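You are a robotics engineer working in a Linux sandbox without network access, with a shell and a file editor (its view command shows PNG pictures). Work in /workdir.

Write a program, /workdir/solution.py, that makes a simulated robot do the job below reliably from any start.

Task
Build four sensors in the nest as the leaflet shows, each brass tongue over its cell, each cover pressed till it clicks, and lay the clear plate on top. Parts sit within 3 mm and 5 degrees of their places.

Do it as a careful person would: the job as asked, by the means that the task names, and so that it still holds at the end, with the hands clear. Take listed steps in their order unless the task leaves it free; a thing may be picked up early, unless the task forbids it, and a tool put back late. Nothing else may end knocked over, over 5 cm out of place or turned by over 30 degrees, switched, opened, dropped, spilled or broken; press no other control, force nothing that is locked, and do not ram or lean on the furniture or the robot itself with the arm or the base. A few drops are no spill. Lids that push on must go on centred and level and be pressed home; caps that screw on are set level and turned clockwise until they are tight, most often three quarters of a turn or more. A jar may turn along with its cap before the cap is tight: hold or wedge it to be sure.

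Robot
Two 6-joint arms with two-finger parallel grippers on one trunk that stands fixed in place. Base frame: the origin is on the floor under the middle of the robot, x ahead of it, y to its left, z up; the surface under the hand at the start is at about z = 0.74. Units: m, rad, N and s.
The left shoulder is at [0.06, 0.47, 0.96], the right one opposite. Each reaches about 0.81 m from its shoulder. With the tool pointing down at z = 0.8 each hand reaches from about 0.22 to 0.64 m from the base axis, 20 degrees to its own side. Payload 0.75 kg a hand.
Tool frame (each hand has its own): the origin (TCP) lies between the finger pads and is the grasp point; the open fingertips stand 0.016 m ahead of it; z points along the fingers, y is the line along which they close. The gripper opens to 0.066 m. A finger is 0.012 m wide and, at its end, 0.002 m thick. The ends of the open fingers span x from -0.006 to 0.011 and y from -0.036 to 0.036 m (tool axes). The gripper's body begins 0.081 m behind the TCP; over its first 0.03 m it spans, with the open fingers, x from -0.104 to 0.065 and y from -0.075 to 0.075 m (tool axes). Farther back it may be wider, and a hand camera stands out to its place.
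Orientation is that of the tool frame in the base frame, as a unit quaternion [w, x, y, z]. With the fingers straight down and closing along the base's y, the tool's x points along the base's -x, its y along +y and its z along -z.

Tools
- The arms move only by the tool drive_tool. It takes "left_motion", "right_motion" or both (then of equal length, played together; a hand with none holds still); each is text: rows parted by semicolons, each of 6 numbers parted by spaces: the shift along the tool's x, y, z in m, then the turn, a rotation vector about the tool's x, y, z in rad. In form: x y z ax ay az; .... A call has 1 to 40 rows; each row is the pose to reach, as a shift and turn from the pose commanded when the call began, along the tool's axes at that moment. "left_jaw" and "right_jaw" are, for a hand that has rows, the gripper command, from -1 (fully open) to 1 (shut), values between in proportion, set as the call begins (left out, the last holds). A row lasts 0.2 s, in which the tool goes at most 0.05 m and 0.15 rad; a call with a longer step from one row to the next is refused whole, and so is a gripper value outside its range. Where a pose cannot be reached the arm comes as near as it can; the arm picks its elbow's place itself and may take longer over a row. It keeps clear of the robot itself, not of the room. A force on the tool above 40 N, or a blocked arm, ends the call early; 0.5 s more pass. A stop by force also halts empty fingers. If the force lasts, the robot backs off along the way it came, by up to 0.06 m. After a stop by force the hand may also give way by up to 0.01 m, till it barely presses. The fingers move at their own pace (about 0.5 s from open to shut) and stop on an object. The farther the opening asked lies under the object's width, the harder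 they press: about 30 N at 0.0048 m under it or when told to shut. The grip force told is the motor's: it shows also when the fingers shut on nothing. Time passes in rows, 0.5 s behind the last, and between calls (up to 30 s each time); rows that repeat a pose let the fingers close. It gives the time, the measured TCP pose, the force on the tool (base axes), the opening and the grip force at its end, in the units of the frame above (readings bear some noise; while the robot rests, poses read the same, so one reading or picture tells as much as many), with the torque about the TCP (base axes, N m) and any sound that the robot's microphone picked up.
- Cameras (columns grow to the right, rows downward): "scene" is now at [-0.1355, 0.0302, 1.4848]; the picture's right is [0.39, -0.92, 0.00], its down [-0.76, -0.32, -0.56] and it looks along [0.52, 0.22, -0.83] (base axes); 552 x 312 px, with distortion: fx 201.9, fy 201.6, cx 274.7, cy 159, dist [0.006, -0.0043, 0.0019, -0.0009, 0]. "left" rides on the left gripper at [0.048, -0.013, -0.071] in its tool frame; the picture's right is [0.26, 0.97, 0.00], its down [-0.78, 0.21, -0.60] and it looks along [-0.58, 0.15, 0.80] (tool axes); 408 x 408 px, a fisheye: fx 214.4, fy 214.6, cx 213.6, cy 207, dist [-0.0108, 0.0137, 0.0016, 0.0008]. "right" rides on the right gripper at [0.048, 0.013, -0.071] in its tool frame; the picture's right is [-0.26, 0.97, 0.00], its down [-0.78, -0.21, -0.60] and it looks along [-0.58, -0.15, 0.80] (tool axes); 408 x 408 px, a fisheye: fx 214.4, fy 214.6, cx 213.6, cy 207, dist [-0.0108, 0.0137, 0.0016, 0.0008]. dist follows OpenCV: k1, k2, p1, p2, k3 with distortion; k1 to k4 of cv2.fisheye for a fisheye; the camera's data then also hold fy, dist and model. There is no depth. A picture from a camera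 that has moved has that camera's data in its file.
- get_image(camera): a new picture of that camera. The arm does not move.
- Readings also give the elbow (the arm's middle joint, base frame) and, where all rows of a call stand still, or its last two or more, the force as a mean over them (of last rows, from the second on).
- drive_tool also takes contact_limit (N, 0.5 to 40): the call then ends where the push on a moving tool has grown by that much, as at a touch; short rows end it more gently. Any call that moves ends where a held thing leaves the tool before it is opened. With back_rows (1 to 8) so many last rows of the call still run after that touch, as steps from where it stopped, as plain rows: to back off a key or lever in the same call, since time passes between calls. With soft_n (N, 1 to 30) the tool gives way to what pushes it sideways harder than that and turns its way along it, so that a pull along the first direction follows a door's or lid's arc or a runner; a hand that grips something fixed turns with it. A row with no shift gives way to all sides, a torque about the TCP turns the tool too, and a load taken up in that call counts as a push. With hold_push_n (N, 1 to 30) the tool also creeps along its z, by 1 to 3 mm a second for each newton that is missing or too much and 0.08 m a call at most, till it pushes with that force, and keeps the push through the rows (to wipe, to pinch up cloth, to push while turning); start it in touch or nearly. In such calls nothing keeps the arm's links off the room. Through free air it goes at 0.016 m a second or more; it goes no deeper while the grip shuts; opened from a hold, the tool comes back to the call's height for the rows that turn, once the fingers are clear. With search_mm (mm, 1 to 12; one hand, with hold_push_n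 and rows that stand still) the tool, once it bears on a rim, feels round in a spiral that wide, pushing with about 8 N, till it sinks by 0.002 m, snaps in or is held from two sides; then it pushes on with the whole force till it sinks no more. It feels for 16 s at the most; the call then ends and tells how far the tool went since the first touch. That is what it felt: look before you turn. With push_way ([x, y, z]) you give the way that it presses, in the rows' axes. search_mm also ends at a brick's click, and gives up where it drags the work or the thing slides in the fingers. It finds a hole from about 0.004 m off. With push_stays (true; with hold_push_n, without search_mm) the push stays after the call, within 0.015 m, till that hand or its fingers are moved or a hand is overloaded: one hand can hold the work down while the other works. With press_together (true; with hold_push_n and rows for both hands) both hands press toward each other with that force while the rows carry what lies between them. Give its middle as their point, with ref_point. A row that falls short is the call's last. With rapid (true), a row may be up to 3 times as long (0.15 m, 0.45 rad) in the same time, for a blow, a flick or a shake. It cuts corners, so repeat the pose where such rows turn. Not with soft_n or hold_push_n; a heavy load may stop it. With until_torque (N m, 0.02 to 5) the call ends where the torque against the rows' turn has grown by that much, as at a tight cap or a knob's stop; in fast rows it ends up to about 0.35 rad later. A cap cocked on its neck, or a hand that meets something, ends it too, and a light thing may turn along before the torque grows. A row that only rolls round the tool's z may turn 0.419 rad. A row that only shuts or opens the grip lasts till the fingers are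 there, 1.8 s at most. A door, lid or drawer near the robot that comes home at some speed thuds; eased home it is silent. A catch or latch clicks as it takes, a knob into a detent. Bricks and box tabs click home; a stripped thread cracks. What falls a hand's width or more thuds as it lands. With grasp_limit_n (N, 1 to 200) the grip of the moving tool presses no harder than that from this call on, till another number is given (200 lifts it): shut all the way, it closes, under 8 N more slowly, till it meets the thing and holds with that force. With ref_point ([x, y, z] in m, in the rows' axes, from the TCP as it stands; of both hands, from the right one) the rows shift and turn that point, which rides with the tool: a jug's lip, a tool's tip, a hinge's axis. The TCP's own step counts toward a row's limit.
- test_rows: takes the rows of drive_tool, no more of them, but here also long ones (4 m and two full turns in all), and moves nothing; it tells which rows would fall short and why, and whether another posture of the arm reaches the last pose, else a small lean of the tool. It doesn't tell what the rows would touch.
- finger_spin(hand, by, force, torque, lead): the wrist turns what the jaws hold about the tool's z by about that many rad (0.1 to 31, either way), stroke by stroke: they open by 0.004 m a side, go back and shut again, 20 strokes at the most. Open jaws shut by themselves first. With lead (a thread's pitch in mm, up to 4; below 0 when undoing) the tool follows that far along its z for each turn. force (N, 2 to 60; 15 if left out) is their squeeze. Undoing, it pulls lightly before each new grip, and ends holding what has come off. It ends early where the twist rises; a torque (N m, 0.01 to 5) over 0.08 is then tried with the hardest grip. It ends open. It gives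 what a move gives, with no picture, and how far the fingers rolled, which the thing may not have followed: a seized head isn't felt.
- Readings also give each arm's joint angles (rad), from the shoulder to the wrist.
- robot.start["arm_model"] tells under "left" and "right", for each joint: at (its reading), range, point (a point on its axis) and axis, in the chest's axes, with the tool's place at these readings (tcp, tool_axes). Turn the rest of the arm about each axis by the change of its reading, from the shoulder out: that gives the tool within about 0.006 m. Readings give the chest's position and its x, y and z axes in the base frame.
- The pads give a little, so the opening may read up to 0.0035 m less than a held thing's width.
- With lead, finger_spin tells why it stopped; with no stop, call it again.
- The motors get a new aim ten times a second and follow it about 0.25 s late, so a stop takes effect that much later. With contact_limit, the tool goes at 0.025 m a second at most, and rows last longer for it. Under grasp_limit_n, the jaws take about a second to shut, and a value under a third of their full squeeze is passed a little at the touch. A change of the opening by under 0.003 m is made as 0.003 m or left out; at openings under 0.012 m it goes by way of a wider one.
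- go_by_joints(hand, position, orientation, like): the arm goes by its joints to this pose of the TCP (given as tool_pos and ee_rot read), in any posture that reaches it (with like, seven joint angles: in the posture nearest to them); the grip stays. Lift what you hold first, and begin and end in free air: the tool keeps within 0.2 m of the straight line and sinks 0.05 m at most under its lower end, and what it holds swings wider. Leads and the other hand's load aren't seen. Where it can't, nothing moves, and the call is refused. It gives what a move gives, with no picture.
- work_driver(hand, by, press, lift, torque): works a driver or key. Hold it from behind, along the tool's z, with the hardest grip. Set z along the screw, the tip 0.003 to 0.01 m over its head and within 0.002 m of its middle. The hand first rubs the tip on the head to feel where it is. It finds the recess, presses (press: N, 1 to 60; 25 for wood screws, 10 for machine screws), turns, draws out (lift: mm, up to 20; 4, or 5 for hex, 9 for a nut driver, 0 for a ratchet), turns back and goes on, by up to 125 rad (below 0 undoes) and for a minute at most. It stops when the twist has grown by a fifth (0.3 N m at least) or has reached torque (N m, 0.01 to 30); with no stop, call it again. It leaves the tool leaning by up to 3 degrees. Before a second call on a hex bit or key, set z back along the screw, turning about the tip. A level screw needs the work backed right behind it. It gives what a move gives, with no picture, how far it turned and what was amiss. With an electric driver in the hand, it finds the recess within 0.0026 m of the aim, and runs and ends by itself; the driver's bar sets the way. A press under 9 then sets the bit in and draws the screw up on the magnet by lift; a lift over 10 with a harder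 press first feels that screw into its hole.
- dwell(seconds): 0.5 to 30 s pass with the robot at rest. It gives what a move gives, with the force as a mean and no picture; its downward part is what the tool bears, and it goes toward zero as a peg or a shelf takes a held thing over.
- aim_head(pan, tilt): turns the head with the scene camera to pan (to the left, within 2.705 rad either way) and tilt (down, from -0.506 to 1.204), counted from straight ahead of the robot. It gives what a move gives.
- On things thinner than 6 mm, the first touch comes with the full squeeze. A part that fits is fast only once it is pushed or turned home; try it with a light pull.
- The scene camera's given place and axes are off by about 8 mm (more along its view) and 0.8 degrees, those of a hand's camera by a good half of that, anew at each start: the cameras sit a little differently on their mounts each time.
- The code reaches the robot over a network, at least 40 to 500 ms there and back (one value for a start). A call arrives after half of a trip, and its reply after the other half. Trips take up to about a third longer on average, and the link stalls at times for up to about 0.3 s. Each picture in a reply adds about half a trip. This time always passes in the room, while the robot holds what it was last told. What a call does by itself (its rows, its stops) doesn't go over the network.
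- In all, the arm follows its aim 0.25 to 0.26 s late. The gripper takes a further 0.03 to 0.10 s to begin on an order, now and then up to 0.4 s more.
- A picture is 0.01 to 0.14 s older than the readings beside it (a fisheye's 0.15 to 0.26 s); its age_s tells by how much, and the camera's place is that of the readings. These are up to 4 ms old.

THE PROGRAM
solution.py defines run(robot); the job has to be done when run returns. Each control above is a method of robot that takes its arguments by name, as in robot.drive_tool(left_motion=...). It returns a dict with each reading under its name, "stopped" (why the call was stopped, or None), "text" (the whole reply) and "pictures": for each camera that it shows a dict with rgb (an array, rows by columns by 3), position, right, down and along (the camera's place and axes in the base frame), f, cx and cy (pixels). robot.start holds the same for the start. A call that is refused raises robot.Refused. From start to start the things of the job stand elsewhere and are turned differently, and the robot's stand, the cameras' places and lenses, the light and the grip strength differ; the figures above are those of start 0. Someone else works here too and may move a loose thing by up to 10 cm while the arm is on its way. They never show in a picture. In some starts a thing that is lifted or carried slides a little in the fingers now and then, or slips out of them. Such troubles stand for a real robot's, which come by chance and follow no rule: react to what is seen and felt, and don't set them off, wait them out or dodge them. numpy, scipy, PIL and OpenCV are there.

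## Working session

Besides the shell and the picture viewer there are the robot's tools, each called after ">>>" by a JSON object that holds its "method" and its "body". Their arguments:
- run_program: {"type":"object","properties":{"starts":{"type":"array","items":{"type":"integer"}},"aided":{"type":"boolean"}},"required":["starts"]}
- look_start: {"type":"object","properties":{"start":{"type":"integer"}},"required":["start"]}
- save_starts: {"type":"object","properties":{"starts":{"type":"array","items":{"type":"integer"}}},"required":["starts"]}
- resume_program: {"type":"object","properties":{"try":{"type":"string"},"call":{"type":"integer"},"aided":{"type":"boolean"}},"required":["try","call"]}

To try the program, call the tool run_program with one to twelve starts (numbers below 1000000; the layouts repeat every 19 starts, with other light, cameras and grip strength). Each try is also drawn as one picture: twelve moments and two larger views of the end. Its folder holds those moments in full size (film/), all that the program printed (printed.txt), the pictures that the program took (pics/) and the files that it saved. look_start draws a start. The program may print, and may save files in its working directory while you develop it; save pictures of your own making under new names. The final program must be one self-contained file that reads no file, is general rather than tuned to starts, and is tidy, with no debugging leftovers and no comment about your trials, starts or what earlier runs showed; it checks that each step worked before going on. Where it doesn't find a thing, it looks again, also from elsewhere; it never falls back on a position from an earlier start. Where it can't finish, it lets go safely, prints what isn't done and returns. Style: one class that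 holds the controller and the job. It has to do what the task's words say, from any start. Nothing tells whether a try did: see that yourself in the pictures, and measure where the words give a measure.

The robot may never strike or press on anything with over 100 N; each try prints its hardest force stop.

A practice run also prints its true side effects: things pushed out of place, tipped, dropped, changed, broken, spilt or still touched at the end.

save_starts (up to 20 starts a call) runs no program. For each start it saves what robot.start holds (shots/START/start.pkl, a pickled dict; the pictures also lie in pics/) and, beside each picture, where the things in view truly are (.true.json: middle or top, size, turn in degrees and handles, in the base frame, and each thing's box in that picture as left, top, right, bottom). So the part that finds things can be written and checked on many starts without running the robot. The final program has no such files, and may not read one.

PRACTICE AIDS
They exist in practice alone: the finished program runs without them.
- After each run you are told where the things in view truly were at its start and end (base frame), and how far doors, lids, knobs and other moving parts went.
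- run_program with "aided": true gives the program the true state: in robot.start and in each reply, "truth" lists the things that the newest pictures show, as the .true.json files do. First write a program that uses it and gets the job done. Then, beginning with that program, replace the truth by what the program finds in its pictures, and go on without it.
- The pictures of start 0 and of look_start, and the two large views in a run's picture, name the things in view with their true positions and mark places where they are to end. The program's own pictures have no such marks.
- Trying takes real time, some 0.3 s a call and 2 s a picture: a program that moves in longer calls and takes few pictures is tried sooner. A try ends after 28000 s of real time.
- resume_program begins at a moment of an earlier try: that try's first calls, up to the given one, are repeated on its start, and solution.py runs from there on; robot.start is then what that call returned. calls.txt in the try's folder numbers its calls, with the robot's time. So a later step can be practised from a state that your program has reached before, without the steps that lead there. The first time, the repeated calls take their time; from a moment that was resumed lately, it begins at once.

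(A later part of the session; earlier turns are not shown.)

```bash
            seat = self.sight_seat(arm, pocket, 2 * MM)
            miss = misplacement(part.kind, seat, self.tool(arm) @ part.grip)
            if self.is_down(part.kind, miss, attempt):
                if miss[:, 2].min() > 1.3 * MM:
                    self.lift(arm, -miss[:, 2].min() - 0.5 * MM, 2 * MM)
                return
            self.lift(arm, 11 * MM)
        raise Mishap(f"the {part.kind} does not go in")

    def is_down(self, kind, miss, attempt):
        """Whether a part that misses its seat by so much is between its guides rather than on them."""
        if kind == "plate":
            return miss[:, 2].max() < SEATS[kind].entry - 4 * MM
        return miss[:, 2].max() / SEATS[kind].entry + np.abs(miss[:, :2]).max() / SEATS[kind].play / 3 < 0.85 + 0.05 * attempt

    def measure_laid(self, views, part, pocket):
        """Fits a part that lies in or near its seat; gives how high and how far aside it lies, against the limits."""
        kind, fits, before = part.kind, SEATS[part.kind], self.nest.T
        self.track_nest(views[-1], 4 * MM)
        for view in views[:-1]:
            view.T = self.nest.T @ inverse(before) @ view.T
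        seat, shape, others = self.seat(kind, pocket), SHAPES[kind], self.obstacles(but=part).solids
        cov, starts = spread(3 * MM, 3 * MM, 0.1, 0.1), [seat @ tilt for tilt in SLIGHT_TILTS]
        found = fit(views, shape, seat, cov, (4, 3, 2, 2), others=others, slack=0.2 * MM)
        other = best_of(fit(views, shape, T, cov, (4, 3, 2, 2), others=others, slack=0.2 * MM)
                        for T in search(views[-1], shape, starts, grid(*[(9 * MM, 1.5 * MM)] * 2, (3 * MM, 3 * MM)), 1.0, others=others))
        found = other if other.score > found.score + 0.03 else found
        part.T, miss = found.T, misplacement(kind, seat, found.T)
        found.excess = max(miss[:, 2].max() / min(0.6 * fits.entry, 3.5 * MM), np.abs(miss[:, :2]).max() / (fits.play + 1.1 * MM))
        found.seen = found.score > KINDS[kind].sure * 0.55
        return found

    def confirm(self, arm, part, pocket, views):
        """Checks that a part sits in its seat, from more sides if one picture leaves doubt."""
        more = self.look_at(arm, self.seat(part.kind, pocket)[:3, 3], CLOSE_VIEWS)
        while True:
            found = self.measure_laid(views, part, pocket) if views else Record(seen=False)
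            if found.seen and found.excess < (0.75 if len(views) == 1 else 0.85) or (view := next(more, None)) is None:
                break
            views.append(view)
        if not found.seen:
            self.lose(part, self.seat(part.kind, pocket)[:3, 3], f"the {part.kind} is not in its seat")
        if found.excess > 1 or part.kind == "cover" and not self.press_cover(pocket, part):
            part.misfit = True
            raise Mishap(f"the {part.kind} does not sit right")
        self.forget(part)
        if part.kind == "shell":
            within = inverse(self.nest.T) @ part.T
            self.sensors[pocket]["shell"] = flat(*within[:2, 3], 0, yaw_of(within))
            self.track_shell(views[-1], pocket, 1 * MM)
        else:
            self.sensors[pocket][part.kind] = COVER_HOME if part.kind == "cover" else SEATS[part.kind].T

    def press_cover(self, pocket, part):
        """Presses the middle of a cover with the shut fingers, ever harder, until it clicks."""
        for _ in range(2):
            if self.snapped:
                break
            top, obstacles = apply(self.seat("cover", pocket), UP * 12 * MM), self.obstacles(but=part)
            ways = sorted(((strain(arm, T) + cost + 0.5 * arm.parked, arm, T) for arm in self.arms
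                           for T, cost in pressing_poses(arm, top)), key=lambda way: way[0])
            _, arm, T = next((way for way in ways if way[0] < np.inf and self.has_room(way[2], 0.0, obstacles)), ways[0])
            self.travel(arm, drawn_in(arm, raised(T, 0.025)), 0.0)
            before = self.nest.T
            self.track_nest(self.look(arm), 4 * MM)
            T = self.nest.T @ inverse(before) @ T
            self.glide(arm, raised(T, 10 * MM))
            self.home_in(arm, raised(T, 4 * MM), PADS, (1.0, 0.6))
            self.lift(arm, -5 * MM)
            rest, give = joints_for(arm, arm.command), -jacobian(arm, self.joints(arm), TIP)[2] / STIFFNESS
            for force in PRESSES:
                if not self.snapped:
                    self.send(arm, [within_reach(rest + give * force)] * 3)
            self.send(arm, [rest] * 2)
            self.lift(arm, 0.03, 8 * MM)
        return self.snapped

    # ------------------------------------------------------------ the job

    def steps_left(self):
        """The leaflet's steps that are still to do, each as a kind of part and the pockets that lack it."""
        steps = [(kind, [pocket for pocket in pockets if kind not in self.sensors[pocket]]) for kind, pockets in STEPS]
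        return [(kind, lacking) for kind, lacking in steps if lacking]

    def install(self, kind, pockets):
        """Brings one part of this kind home in one of these pockets, or a stage nearer."""
        for part in self.loose:
            for pocket in pockets:
                seat = self.seat(kind, pocket)
                if part.kind == kind and not part.misfit and norm(part.T[:3, 3] - seat[:3, 3]) < 6 * MM:
                    return self.confirm(self.nearest_arm(seat[:3, 3]), part, pocket, [])
        plan = self.plan(kind, pockets)
        if plan is None:
            if self.surveys >= MOST_SURVEYS:
                raise CannotFinish(f"no {kind} can be brought to its place")
            return self.seek_everywhere()
        self.pick(plan)
        if plan.relay is not None:
            if plan.part.moves > MOST_MOVES:
                raise CannotFinish(f"no grip brings the {kind} to its place")
            return self.lay_down(plan.arm, plan.relay)
        self.insert(plan.arm, plan.pocket)
        self.release(plan.arm)
        return self.confirm(plan.arm, plan.part, plan.pocket, [self.look(plan.arm)])

    def free_hands(self):
        """Brings both arms under control again and empties them."""
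        for arm in self.arms:
            if arm.held is not None and (arm.dropped or not self.holds(arm)):
                self.missing.append((arm.held.kind, self.tool(arm)[:3, 3]))
                arm.held = None
            if arm.adrift:
                self.regain(arm)
        if self.nest_lost:
            self.seek_nest()
        for arm in self.arms:
            if arm.held is not None:
                self.put_aside(arm)

    def work(self):
        for _ in range(MOST_SETBACKS):
            try:
                self.free_hands()
                while self.missing:
                    self.seek(*self.missing.pop())
                while steps := self.steps_left():
                    self.install(*steps[0])
                return
            except Mishap as mishap:
                print(f"Setback: {mishap}.")
        raise CannotFinish("too much went wrong")

    def withdraw(self):
        """Lays down what is held and takes both hands clear of the work."""
        self.nest_lost = False
        for _ in range(3):
            with suppress(Mishap, self.robot.Refused):
                self.free_hands()
                for arm in self.arms:
                    if not arm.parked:
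                        self.park(arm)
                return

    def run(self):
        try:
            self.take_stock(self.get_bearings())
            self.work()
        except (CannotFinish, Mishap, self.robot.Refused) as reason:
            print(f"Stopping: {reason}.")
        self.withdraw()
        left = [f"{kind} in pocket {pocket + 1}" if kind != "plate" else kind for kind, pockets in self.steps_left() for pocket in pockets]
        print("Not done: " + ", ".join(left) + "." if left else "Four sensors are built and the plate lies on top.")


def run(robot):
    SensorBuilder(robot).run()
''')
sub('src/a_geom.py',('from functools import lru_cache','from contextlib import suppress\nfrom functools import lru_cache'))
sub('src/f_ctl.py',('MOST_SETBACKS = 40\n','MOST_SETBACKS, MOST_SURVEYS, MOST_MOVES = 40, 6, 12\n'),('adrift=True, held=None,','adrift=False, held=None, dropped=False,'),
 ('''            if self.reading["stopped"]:
''','''            arm.dropped = "left the tool" in (self.reading["stopped"] or "")
            if self.reading["stopped"]:
'''))
s=open('src/f_ctl.py').read(); i=s.index('ENDS = {'); j=s.index('OPEN_WIDE, OPEN_NARROW =')
ends=s[i:j]; open('src/f_ctl.py','w').write(s[:i]+s[j:])
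sub('src/e_plan.py',('\n\n\ndef make_grips','\nCOVER_HOME = pose((0, 0, 8 * MM))\n'+ends+'''

def misplacement(kind, seat, T):
    """How far the ends and sides of a part lie from their places, in its seat's axes."""
    miss = apply(inverse(seat) @ T, ENDS[kind]) - ENDS[kind]
    if kind == "cell":
        miss[:, :2] = apply(inverse(seat), T[:3, 3])[:2]
    return miss


def make_grips'''),
('def look_alikes(kind, T):','''def pressing_poses(arm, point):
    """Tool poses, with their costs, that put the shut fingers' end on a point and lean only in the arm's plane."""
    outward = np.arctan2(*(point - arm.shoulder)[1::-1])
    for lean in np.arange(0, 0.9, 0.05):
        for turn in (0, np.pi / 2, -np.pi / 2):
            corner = TIP + (4.8 * MM * min(lean / 0.1, 1) * np.cos(turn), 0, 0)
            yield flat(*point, outward) @ about(1, -lean) @ DOWN @ about(2, turn) @ pose(-corner), lean ** 2 + 0.2 * abs(turn)


def look_alikes(kind, T):'''))
sub('src/d_find.py',('''TILTS = [about(2, way) @ about(0, angle * DEG) @ about(2, -way)
         for angle in (22, 45) for way in np.arange(8) * np.pi / 4]
''','''TILTS, SLIGHT_TILTS = ([about(2, way) @ about(0, angle * DEG) @ about(2, -way)
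                        for angle in angles for way in np.arange(8) * np.pi / 4] for angles in ((22, 45), (3, 9)))
'''),('\n\n\ndef whiten','\nCLOSE_VIEWS = ((0.12, 1.6, 0.35), (0.12, -1.6, 0.35), (0.12, 0.0, 0.6))\n\n\ndef whiten'))
E
cat > dev/hooks.py <<'E'
    def log(s, *a):
        line = '%4d ' % (len(s.robot.tape) - 1) + ' '.join(x if isinstance(x, str) else np.array2string(np.array(x), precision=1, floatmode='fixed') for x in a)
        open('log.txt', 'a').write(line + '\n')
    def relocate(s, views, part, radius):
        T0 = part.T; _note(s, 'before', what=part.kind, view=views[-1].call, T=T0); r = super().relocate(views, part, radius)
        s.log('relocate', part.kind, '%.2f' % r.score, change(T0, part.T) * 1e3); _note(s, 'fit', what=part.kind, view=views[-1].call, T=part.T, how='relocate', score=r.score); return r
    def track_nest(s, view, radius):
        T0 = s.nest.T; r = super().track_nest(view, radius)
        s.log('nest %.2f %d' % (r.score, r.amount), change(T0, s.nest.T) * 1e3); _note(s, 'fit', what='nest', view=view.call, T=s.nest.T, how='nest', sensors=[dict(x) for x in s.sensors], score=r.score); return r
    def track_shell(s, view, pocket, doubt):
        r = super().track_shell(view, pocket, doubt)
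        s.log('shell', str(pocket), '%.2f %d' % (r.score, r.amount), change(POCKETS[pocket], s.sensors[pocket]['shell'])[[0, 1, 5]] * 1e3); _note(s, 'fit', what='shell', view=view.call, T=r.T, how='shell', score=r.score); return r
    def track_held(s, view):
        p = view.arm.held; T0 = p.grip; r = super().track_held(view)
        s.log('held', p.kind, '%.2f %d' % (r.score, r.amount), change(T0, p.grip) * 1e3, 'gap %.1f' % (view.gap * 1e3), 'tip', apply(inverse(p.grip), TIP) * 1e3); _note(s, 'fit', what=p.kind, view=view.call, T=r.T, how='held', grip=p.grip, score=r.score); return r
    def home_in(s, arm, T, points, *a, **kw):
        n = len(s.robot.tape); r = super().home_in(arm, T, points, *a, **kw)
        s.log('home', 'n=%d' % (len(s.robot.tape) - n), ((apply(s.tool(arm), points) - apply(T, points)) * 1e3)[:2].ravel()); return r
    def install(s, kind, pockets):
        s.robot.states[len(s.robot.tape) - 1] = _pk.dumps({k: v for k, v in vars(s).items() if k not in ('robot', 'reading')})
        try: return super().install(kind, pockets)
        except Mishap as e: s.log('MISHAP', str(e), 'gaps', [s.gap(a) * 1e3 for a in s.arms]); raise
    def is_down(s, kind, miss, attempt):
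        r = super().is_down(kind, miss, attempt); s.log('DOWN?', kind, str(r), 'xy', np.abs(miss[:, :2]).max(0) * 1e3, 'z', miss[:, 2] * 1e3, s.true(kind)); return r
    def true(s, kind, T=None):
        arm = [a for a in s.arms if not a.parked][0]
        p = (s.tool(arm) @ arm.held.grip if T is None else T)[:3, 3]
        L = [r['truth'] for _, _, r in s.robot.tape[-6:] if r.get('truth')]
        L = [t for t in (L[-1] if L else []) if kind in t['name']]
        if not L: return ''
        t = min(L, key=lambda t: norm(np.array(t['centre'])[:2] - p[:2]))
        if norm(np.array(t['centre'])[:2] - p[:2]) > .04: return ''
        return 'TRUE z %.1f..%.1f tilt %d' % (*(np.array(t['foot_top_z']) * 1e3 - 765 - SEATS[kind].T[2, 3] * 1e3), t['tilt'])
    def measure_laid(s, views, part, pocket):
        r = super().measure_laid(views, part, pocket)
        s.log('LAID', part.kind, str(pocket), 'views %d score %.2f excess %.2f' % (len(views), r.score, r.excess), change(s.seat(part.kind, pocket), r.T) * 1e3, s.true(part.kind, r.T)); _note(s, 'fit', what=part.kind, view=views[-1].call, T=r.T, how='laid', score=r.score); return r
    def press_cover(s, *a):
        r = super().press_cover(*a); s.log('PRESS', str(r)); return r
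    def note_loose(s, kind, T):
        s.log('FOUND', kind, T[:3, 3] * 1e3, 'yaw %d slope %d' % (yaw_of(T) / DEG, slope_of(T) / DEG)); return super().note_loose(kind, T)
    def seek(s, kind, point):
        s.log('SEEK', kind, point * 1e3); return super().seek(kind, point)
    def seek_everywhere(s):
        s.log('RESURVEY'); return super().seek_everywhere()
    def plan(s, kind, pockets):
        p = super().plan(kind, pockets)
        if p: s.log('PLAN', kind, str(p.pocket), p.arm.name, 'relay' if p.relay is not None else '', 'rough' * p.grip.rough, 'narrow' * (p.opening < .007), 'lean %d' % (np.arctan2(-p.grip.T[2, 0], -p.grip.T[2, 2]) / DEG), 'cost %.1f' % p.cost, p.part.T[:3, 3] * 1e3, 'slope %d' % (slope_of(p.part.T) / DEG))
        return p
E
python3 - <<'E'
s=open('/workdir/dev/wrap.py').read()
s=s.replace("print('mount', arm.name, 'score %.2f' % r, (change(np.eye(4), arm.mount @ inverse(m)) * 1e3).round(1), (np.sqrt(np.diag(arm.mount_cov)) * 1e3).round(2))","s.log('mount', arm.name, 'score %.2f' % r, change(np.eye(4), arm.mount @ inverse(m)) * 1e3)")
s=s.replace("print('calib rms %.2f' % r, [sum(v.arm is a for v, _, _ in sightings) for a in s.arms], 'nest', s.nest.T[:3, 3].round(4), round(yaw_of(s.nest.T) / DEG, 1))","s.log('calib rms %.2f' % r, [sum(v.arm is a for v, _, _ in sightings) for a in s.arms], 'nest', s.nest.T[:3, 3] * 1e3, yaw_of(s.nest.T) / DEG)")
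s=s.replace("            if out.get('stopped'): print('STOP', len(s.tape) - 1, name, out['stopped'][:100])\n","").replace("format_exc()[-1500:]","format_exc()[-700:]")
open('/workdir/dev/wrap.py','w').write(s)
E
python3 dev/build.py dev/hooks.py; python3 -m pyflakes solution.py 2>&1 | head; cat dev/tplan.py | head -40
```

```text
1724 lines
python3.13: No module named pyflakes
from rp import *
def dry(b):
    for kind,pockets in STEPS:
        left=list(pockets); out=[]; t0=time.time()
        while left:
            p=b.plan(kind,left)
            if p is None: out.append('NONE%s'%left); break
            lean=np.arctan2(-p.grip.T[2,0],-p.grip.T[2,2])/DEG
            out.append('%s%s%d(%.1f)%s'%('R:' if p.relay is not None else '%d:'%p.pocket,p.arm.name[0],round(lean),p.cost,'!' if p.grip.rough else ''))
            if kind in ('shell','module','cover'): b.taken&=map_distance(map_outline(moved_solids(SHAPES[kind].solids,p.part.T)))>.012
            if len(out)>10: break
            if p.relay is not None: p.part.T=p.relay; continue
            b.loose=[x for x in b.loose if x is not p.part]; left.remove(p.pocket)
            if kind!='plate': b.sensors[p.pocket][kind]=POCKETS[p.pocket] if kind=='shell' else SEATS[kind].T
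        print(kind,' '.join(out),'%.0fs'%(time.time()-t0),end=' | ')
    print()
if __name__=='__main__':
  for run in sys.argv[1:]:
    b=builder(run); tape=b.tape; notes=b.notes
    import os
    f='/workdir/tmp/cal_%s.pkl'%run
    V=all_views(b)[:24]
    if [n for n in notes if n['kind']=='calib'][-1]['rms']>5:
        for a in b.arms: a.offset=np.zeros(6); a.mount=a.seen_mount; a.mount_cov=spread(1e-4,1e-4,.002,.002)
        S=[]
        for v in V:
            r=b.spot_nest(b.placed(v),spread(.03,.02,.08,.15))
            if r.score>.33: S.append((v,inverse(v.T)@nearest_half_turn(r.T,b.nest.T),whiten(4*r.cov+spread(6e-4,6e-4,.003,.003))))
        b.calibrate_joints(S); V=[b.placed(v) for v in V]
    t0=time.time(); b.take_stock(V); print('%.0fs'%(time.time()-t0),[(p.kind[:2],round(slope_of(p.T)/DEG)) for p in b.loose]); dry(b)
```

```bash
cd /workdir && wc -l src/*.py dev/*.py && ls runs | tail -30
```

```text
   145 src/a_geom.py
   170 src/b_shape.py
   203 src/c_vis.py
   182 src/d_find.py
   133 src/e_plan.py
   295 src/f_ctl.py
   512 src/g_job.py
    76 dev/base.py
     7 dev/build.py
    25 dev/bun.py
  1640 dev/core.py
    48 dev/hooks.py
    56 dev/mdl.py
    19 dev/mont.py
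    31 dev/reach.py
    15 dev/resume.py
    57 dev/rp.py
    19 dev/t1.py
    27 dev/t2.py
    28 dev/t3.py
    20 dev/t4.py
    18 dev/t5.py
    14 dev/t6.py
    21 dev/t7.py
    14 dev/t8.py
    12 dev/t9.py
    30 dev/tplan.py
    10 dev/v1.py
    10 dev/v10.py
    11 dev/v11.py
    35 dev/v12.py
     9 dev/v13.py
    11 dev/v14.py
    19 dev/v15.py
    12 dev/v16.py
     7 dev/v17.py
     9 dev/v18.py
    29 dev/v19.py
    11 dev/v2.py
     7 dev/v20.py
     6 dev/v21.py
    13 dev/v22.py
    13 dev/v3.py
    14 dev/v4.py
    20 dev/v5.py
    10 dev/v6.py
    17 dev/v7.py
    13 dev/v8.py
    16 dev/v9.py
    55 dev/vis0.py
   197 dev/vis1.py
    36 dev/wrap.py
    16 dev/x_descent.py
    20 dev/x_descent2.py
     6 dev/x_resume.py
     9 dev/x_views.py
  4458 total
002_start1
003_start0
004_start0
005_start0
006_start0
007_start0
007_start3
008_start0
008_start1
009_start0
010_start0
010_start5
010_start7
010_start9
011_start0
011_start5
012_start0
013_start0
013_start5
014_start0
014_start2
014_start5
015_start5
016_start5
```

```bash
cd /workdir && cat src/a_geom.py src/b_shape.py
```

```text
"""Builds four sensors in the nest as the leaflet shows and lays the clear plate on top.

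The arms' readings are several degrees off, so all fine work is done by sight: outline models of
the parts are fitted to the hand cameras' pictures, and a held part is steered relative to the seat
that shows in the same picture. Poses are 4 x 4 matrices; units are m, rad, N and s.
"""
from contextlib import suppress
from functools import lru_cache
from types import SimpleNamespace as Record

import cv2
import numpy as np
from scipy.optimize import least_squares
from scipy.spatial.transform import Rotation

MM = 0.001
DEG = np.pi / 180
UP = np.array([0.0, 0.0, 1.0])


# ---------------------------------------------------------------- poses

def pose(place=(0, 0, 0), turn=(0, 0, 0)):
    """The pose with this place and this rotation vector or matrix."""
    T = np.eye(4)
    T[:3, :3] = turn if np.ndim(turn) == 2 else cv2.Rodrigues(np.array(turn, float))[0]
    T[:3, 3] = place
    return T


def about(axis, angle):
    """A turn about the x, y or z axis (0, 1, 2)."""
    T, a, b = np.eye(4), (axis + 1) % 3, (axis + 2) % 3
    T[a, a] = T[b, b] = np.cos(angle)
    T[b, a] = np.sin(angle)
    T[a, b] = -T[b, a]
    return T


def flat(x, y, z, yaw=0.0):
    return pose((x, y, z)) @ about(2, yaw)


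def raised(T, height):
    return pose(UP * height) @ T


def inverse(T):
    return pose(-T[:3, 3] @ T[:3, :3], T[:3, :3].T)


def apply(T, points):
    return np.asarray(points) @ T[:3, :3].T + T[:3, 3]


def change(start, end):
    """The shift and rotation vector that lead from one pose to another, in the first one's axes."""
    T = inverse(start) @ end
    return np.r_[T[:3, 3], Rotation.from_matrix(T[:3, :3]).as_rotvec()]


def changed(T, step):
    return T @ pose(step[:3], step[3:])


def yaw_of(T):
    return np.arctan2(T[1, 0] - T[0, 1], T[0, 0] + T[1, 1])


def slope_of(T):
    return np.arccos(np.clip(T[2, 2], -1, 1))


def levelled(T):
    return flat(*T[:3, 3], yaw_of(T))


def nearest_half_turn(T, like):
    """Of the two poses of a thing that looks the same turned by half, the one more like another."""
    return T if T[:3, 0] @ like[:3, 0] > 0 else T @ about(2, np.pi)


def norm(v):
    return np.linalg.norm(v, axis=-1)


def unit(v):
    return v / np.maximum(norm(v), 1e-12)[..., None]


# ---------------------------------------------------------------- the arms' kinematics

UPPER_ARM = np.array([0.05955, 0.0, 0.3])
FOREARM = 0.3
HAND = 0.1997
FLANGE = about(1, np.pi / 2)
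DOWN = about(1, np.pi)
WRIST_REACH = 0.600
JOINT_LOW = np.array([-2.9, -1.7, 0.3, -2.0, 0.3, -2.97])
JOINT_HIGH = np.array([2.9, 1.15, 2.9, 2.0, 2.12, 2.97])


def tool_pose(arm, q):
    T = pose(arm.shoulder) @ about(2, arm.side * q[0]) @ about(1, q[1]) @ pose(UPPER_ARM)
    T = T @ about(1, q[2] - np.pi / 2) @ pose((FOREARM, 0, 0))
    T = T @ about(0, arm.side * q[3]) @ about(1, q[4]) @ about(0, arm.side * q[5])
    return T @ pose((HAND, 0, 0)) @ FLANGE


def joints_for(arm, T):
    """Joint angles (elbow up) for one tool pose or a stack of them; beyond reach the elbow is straight."""
    wrist = T[..., :3, 3] - HAND * T[..., :3, 2] - arm.shoulder
    d, upper = norm(wrist), norm(UPPER_ARM)
    heading = np.arctan2(wrist[..., 1], wrist[..., 0])
    rise = np.arcsin(wrist[..., 2] / d)
    first = rise + np.arccos(np.clip((upper ** 2 + d ** 2 - FOREARM ** 2) / (2 * upper * d), -1, 1))
    second = rise - np.arccos(np.clip((FOREARM ** 2 + d ** 2 - upper ** 2) / (2 * FOREARM * d), -1, 1))
    lift = np.arctan2(UPPER_ARM[2], UPPER_ARM[0]) - first
    along = np.stack([np.cos(heading) * np.cos(second), np.sin(heading) * np.cos(second), np.sin(second)], -1)
    across = np.stack([-np.sin(heading), np.cos(heading), 0 * heading], -1)
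    M = np.stack([along, across, np.cross(along, across)], -2) @ T[..., :3, :3] @ FLANGE[:3, :3].T
    return np.stack([arm.side * heading, lift, np.pi / 2 - second - lift,
                     arm.side * np.arctan2(M[..., 1, 0], -M[..., 2, 0]), np.arccos(np.clip(M[..., 0, 0], -1, 1)),
                     arm.side * np.arctan2(M[..., 0, 1], M[..., 0, 2])], -1)


def stretch(arm, T):
    """The distance from the shoulder to the wrist."""
    return norm(T[..., :3, 3] - HAND * T[..., :3, 2] - arm.shoulder)


def reachable(arm, T, spare=0.0):
    q = joints_for(arm, T) - arm.offset
    bend = q[..., 2] - np.arctan2(UPPER_ARM[0], UPPER_ARM[2])
    span = (norm(UPPER_ARM) + FOREARM) * np.cos(bend / 2)
    within = ((q > JOINT_LOW + 10 * spare) & (q < JOINT_HIGH - 10 * spare)).all(-1)
    return within & (np.maximum(span, stretch(arm, T)) < WRIST_REACH - spare)


def jacobian(arm, q, point):
    """How each joint shifts a point of the tool (rows 0 to 2) and turns it (rows 3 to 5), in base axes."""
    T = tool_pose(arm, q) @ pose(point)
    J = np.array([change(T, tool_pose(arm, q + step) @ pose(point)) for step in np.eye(6) * 1e-5]).T * 1e5
    return np.vstack([T[:3, :3] @ J[:3], T[:3, :3] @ J[3:]])


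# ---------------------------------------------------------------- shapes (given in mm)
# A shape is a set of convex solids and of points along their edges. Each point knows the way its
# edge runs, the two faces that meet there, how well it shows as an outline (rim) and as an inner
# edge (crease), and, if that is known, how the colour changes across it going outward (tint).

RED, GOLD, SHINY, DARK = (-0.7, 0.7, 0.3), (-0.7, -0.2, 0.9), (-0.8, -0.3, 0.4), (0.4, 0.4, 0.4)
FIELDS = ("at", "way", "face", "other", "out", "rim", "crease", "length", "tint")


def oblong(x0, x1, y0, y1, radius=0.0):
    corners = np.array([[x1, y1], [x0, y1], [x0, y0], [x1, y0]], float)
    if not radius:
        return corners
    centres = corners - radius * np.sign(corners - corners.mean(0))
    angles = (np.arange(4)[:, None] + np.linspace(0, 1, 5)) * np.pi / 2
    return (centres[:, None] + radius * np.stack([np.cos(angles), np.sin(angles)], -1)).reshape(-1, 2)


def circle(radius, x=0.0, sides=24):
    angles = np.arange(sides) * 2 * np.pi / sides
    return radius * (1 + 3.3 / sides ** 2) * np.c_[np.cos(angles), np.sin(angles)] + (x, 0)


def ring(outline, z):
    return np.c_[outline, np.full(len(outline), z)]


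def edge_points(start, end, face, other, rim, crease, tint, spacing):
    length = norm(end - start)
    count = np.maximum(1, np.round(length / (spacing * MM))).astype(int)
    i = np.repeat(np.arange(len(start)), count)
    share = (np.arange(len(i)) - np.repeat(np.cumsum(count) - count, count) + 0.5) / count[i]
    return Record(at=start[i] + (end - start)[i] * share[:, None], way=unit(end - start)[i], face=face[i],
                  other=other[i], out=unit(face + other)[i], rim=np.full(len(i), float(rim)),
                  crease=(crease * np.ones(len(start)))[i], length=(length / count)[i],
                  tint=np.tile(np.array(tint, float), (len(i), 1)), solids=[])


def loft(rings, T=np.eye(4), rim=1.0, crease=0.5, tint=(0, 0, 0), spacing=2.0):
    """The convex solid between two rings of corners."""
    V = np.array([apply(T, r * MM) for r in rings])
    W = np.roll(V, -1, 1)
    sides = unit(np.cross(W[1] - V[0], V[1] - W[0]))
    bottom, top = (np.tile(sign * unit(np.cross(V[k], W[k]).sum(0)), (len(sides), 1)) for k, sign in ((0, -1), (1, 1)))
    face, other = np.vstack([bottom, sides, sides]), np.vstack([sides, top, np.roll(sides, 1, 0)])
    shape = edge_points(np.vstack([V[0], V[1], V[0]]), np.vstack([W[0], W[1], V[1]]), face, other,
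                        rim, ((face * other).sum(1) < 0.8) * crease * rim, tint, spacing)
    normals, corners = np.vstack([sides, bottom[:1], top[:1]]), V.reshape(-1, 3)
    shape.solids = [Record(planes=np.c_[normals, -(corners @ normals.T).max(0)], corners=corners)]
    return shape


def prism(outline, z0, z1, T=np.eye(4), **look):
    return loft([ring(outline, z0), ring(outline, z1)], T, **look)


def mark(outline, z, T=np.eye(4), rim=2.0, tint=(0, 0, 0)):
    """A flat, coloured patch on a top face."""
    corners, up = apply(T, ring(outline, z + 0.1) * MM), np.tile(T[:3, 2], (len(outline), 1))
    shape = edge_points(corners, np.roll(corners, -1, 0), up, up, rim, rim, tint, 2.0)
    shape.out = np.cross(shape.way, T[:3, 2])
    return shape


def joined(shapes):
    return Record(solids=sum((s.solids for s in shapes), []),
                  **{name: np.concatenate([getattr(s, name) for s in shapes]) for name in FIELDS})


def moved_solids(solids, T):
    back = inverse(T)
    return [Record(planes=s.planes @ back, corners=apply(T, s.corners)) for s in solids]


def moved(shape, T):
    copy = Record(**vars(shape))
    copy.at, copy.solids = apply(T, shape.at), moved_solids(shape.solids, T)
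    for name in ("way", "face", "other", "out"):
        setattr(copy, name, getattr(shape, name) @ T[:3, :3].T)
    return copy


def brackets(half_x, half_y, thick, leg, z0, z1, T, rim):
    """Four L-shaped walls round the corners of a pocket."""
    walls = []
    for a, b in oblong(-1, 1, -1, 1):
        for along_x, along_y in ((leg, 0), (0, leg)):
            xs = sorted((a * (half_x - along_x), a * (half_x + thick)))
            ys = sorted((b * (half_y - along_y), b * (half_y + thick)))
            walls.append(prism(oblong(*xs, *ys), z0, z1, T, rim=rim))
    return walls


NEST_HEIGHT = 14 * MM
PIN_X, PIN_HEIGHT = 103 * MM, 42 * MM
POCKETS = [flat(x * 47.5 * MM, y * 33.4 * MM, 0, (1 - y) * np.pi / 2) for x, y in ((-1, 1), (1, 1), (-1, -1), (1, -1))]
ARROW = np.array([[3.9, 24.5], [3.9, 36.2], [9.3, 36.2], [0, 48.4], [-9.3, 36.2], [-3.9, 36.2], [-3.9, 24.5]])
ARROW_MIDDLE = np.array([0, 35.9 * MM, 0])
LEDGE, FLOOR, CELL_X, MODULE_X = 7.0, 9.7, -17.7, 15.15


def nest_shape():
    slab = prism(oblong(-119.7, 119.7, -84.3, 84.3), -14, 0, crease=1.0, spacing=3.0)
    slab.rim, slab.crease = (weight * (slab.at[:, 2] > -0.1 * MM) for weight in (slab.rim, slab.crease))
    pieces = [slab] + [prism(circle(3.9, side * PIN_X / MM, 12), 0, 40.5, rim=0.5) for side in (-1, 1)]
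    for pocket in POCKETS:
        pieces += [mark(ARROW, 0, pocket, tint=RED)] + brackets(37.7, 18.55, 2.4, 14, 0, 5, pocket, 0.5)
    return joined(pieces)


def shell_shape():
    pieces = [prism(oblong(-36.35, 36.35, -17.05, 17.05, 7.8), 0, LEDGE, crease=0.3),
              prism(oblong(-33.6, 33.6, -14.8, 14.8, 5.3), LEDGE, FLOOR, rim=0.3),
              mark(circle(7.15, CELL_X), FLOOR, tint=SHINY), prism(oblong(-8.9, 8.9, 17, 21.4), 1, 6.7, rim=0.3)]
    pieces += [prism(oblong(13.1, 15.1, -3.1, 3.1), FLOOR, FLOOR + 3, flat(CELL_X * MM, 0, 0, angle * DEG), rim=0.5)
               for angle in (45, 135, 225, 315)]
    pieces += brackets(12.15, 11.05, 1.7, 5.7, FLOOR, FLOOR + 3, pose((MODULE_X * MM, 0, 0)), 0.5)
    stem = pose((0, 18.6 * MM, 6 * MM)) @ about(0, 0.347 - np.pi / 2)
    pieces += [prism(circle(radius, sides=12), z0, z1, stem, rim=rim, crease=0)
               for radius, z0, z1, rim in ((6.75, 2, 22.7, 0.7), (6.35, 22.7, 30, 0.3), (3.5, 30, 40.7, 0.7))]
    return joined(pieces)


def cell_shape():
    disc = prism(circle(12.15), 0, 5, crease=1.0)
    disc.rim *= np.where(disc.at[:, 2] > 0.1 * MM, 1.0, 0.3)
    return joined([disc])


def module_shape():
    return joined([prism(oblong(-13.25, 13.25, -11.7, 11.7), 3.5, 5.1, crease=0), prism(oblong(-11, 11, -10, 10), 0, 3.5, rim=0.1),
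                   prism(oblong(-0.8, 9.1, -7, 7), 5.1, 7.65), prism(oblong(-28.1, -8, -3.05, 3.05), 5.4, 6, crease=0, tint=GOLD)])


def cover_shape():
    return joined([prism(oblong(-36.55, 36.55, -17.2, 17.2, 7.7), 0, 12, crease=0.7), mark(circle(1.9, sides=8), 12, tint=DARK)])


def plate_shape():
    sheet = prism(oblong(-114, 114, -39.9, 39.9), 0, 12, crease=1.0, spacing=4.0)
    holes = [mark(circle(5.1, side * PIN_X / MM, 12), 12, rim=1.0) for side in (-1, 1)]
    return joined([sheet, prism(circle(14.7), 12, 34.7, rim=2.0, crease=0.15)] + holes)


TIP = np.array([3.1 * MM, 0, 16 * MM])


@lru_cache(64)
def finger_shape(gap):
    """Both fingers, in tool axes."""
    pieces = []
    for side in (1, -1):
        half = gap / MM / 2
        rings = [np.array([[x1, side * (half + outer), z], [x0, side * (half + outer), z],
                           [x0, side * (half + inner), z], [x1, side * (half + inner), z]])[::side]
                 for x0, x1, inner, outer, z in ((-23.3, 19.8, 5.7, 28.1, -44), (-1.7, 7.9, 0.15, 1.9, 15.75))]
        finger = loft(rings, crease=0, tint=DARK, spacing=1.5)
        finger.rim *= finger.at[:, 2] > -40 * MM
        root = prism(oblong(-27, 27, *sorted((side * (half + 3.5), side * (half + 31.5)))), -81, -45, rim=0, spacing=5)
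        pieces += [finger, root]
    return joined(pieces)


SHAPES = dict(nest=nest_shape(), shell=shell_shape(), cell=cell_shape(), module=module_shape(),
              cover=cover_shape(), plate=plate_shape())
GRIPPER_BODY = joined([prism(oblong(*across), *along, spacing=5) for across, along in (
    ((-38, 42, -68, 68), (-115, -78)), ((38, 64, -26, 26), (-88, -63)), ((-106, -38, -44, 44), (-137, -96)))])
BODY_IN_VIEW = prism(oblong(-200, -60, -150, 150), -50, -42, spacing=100)
```

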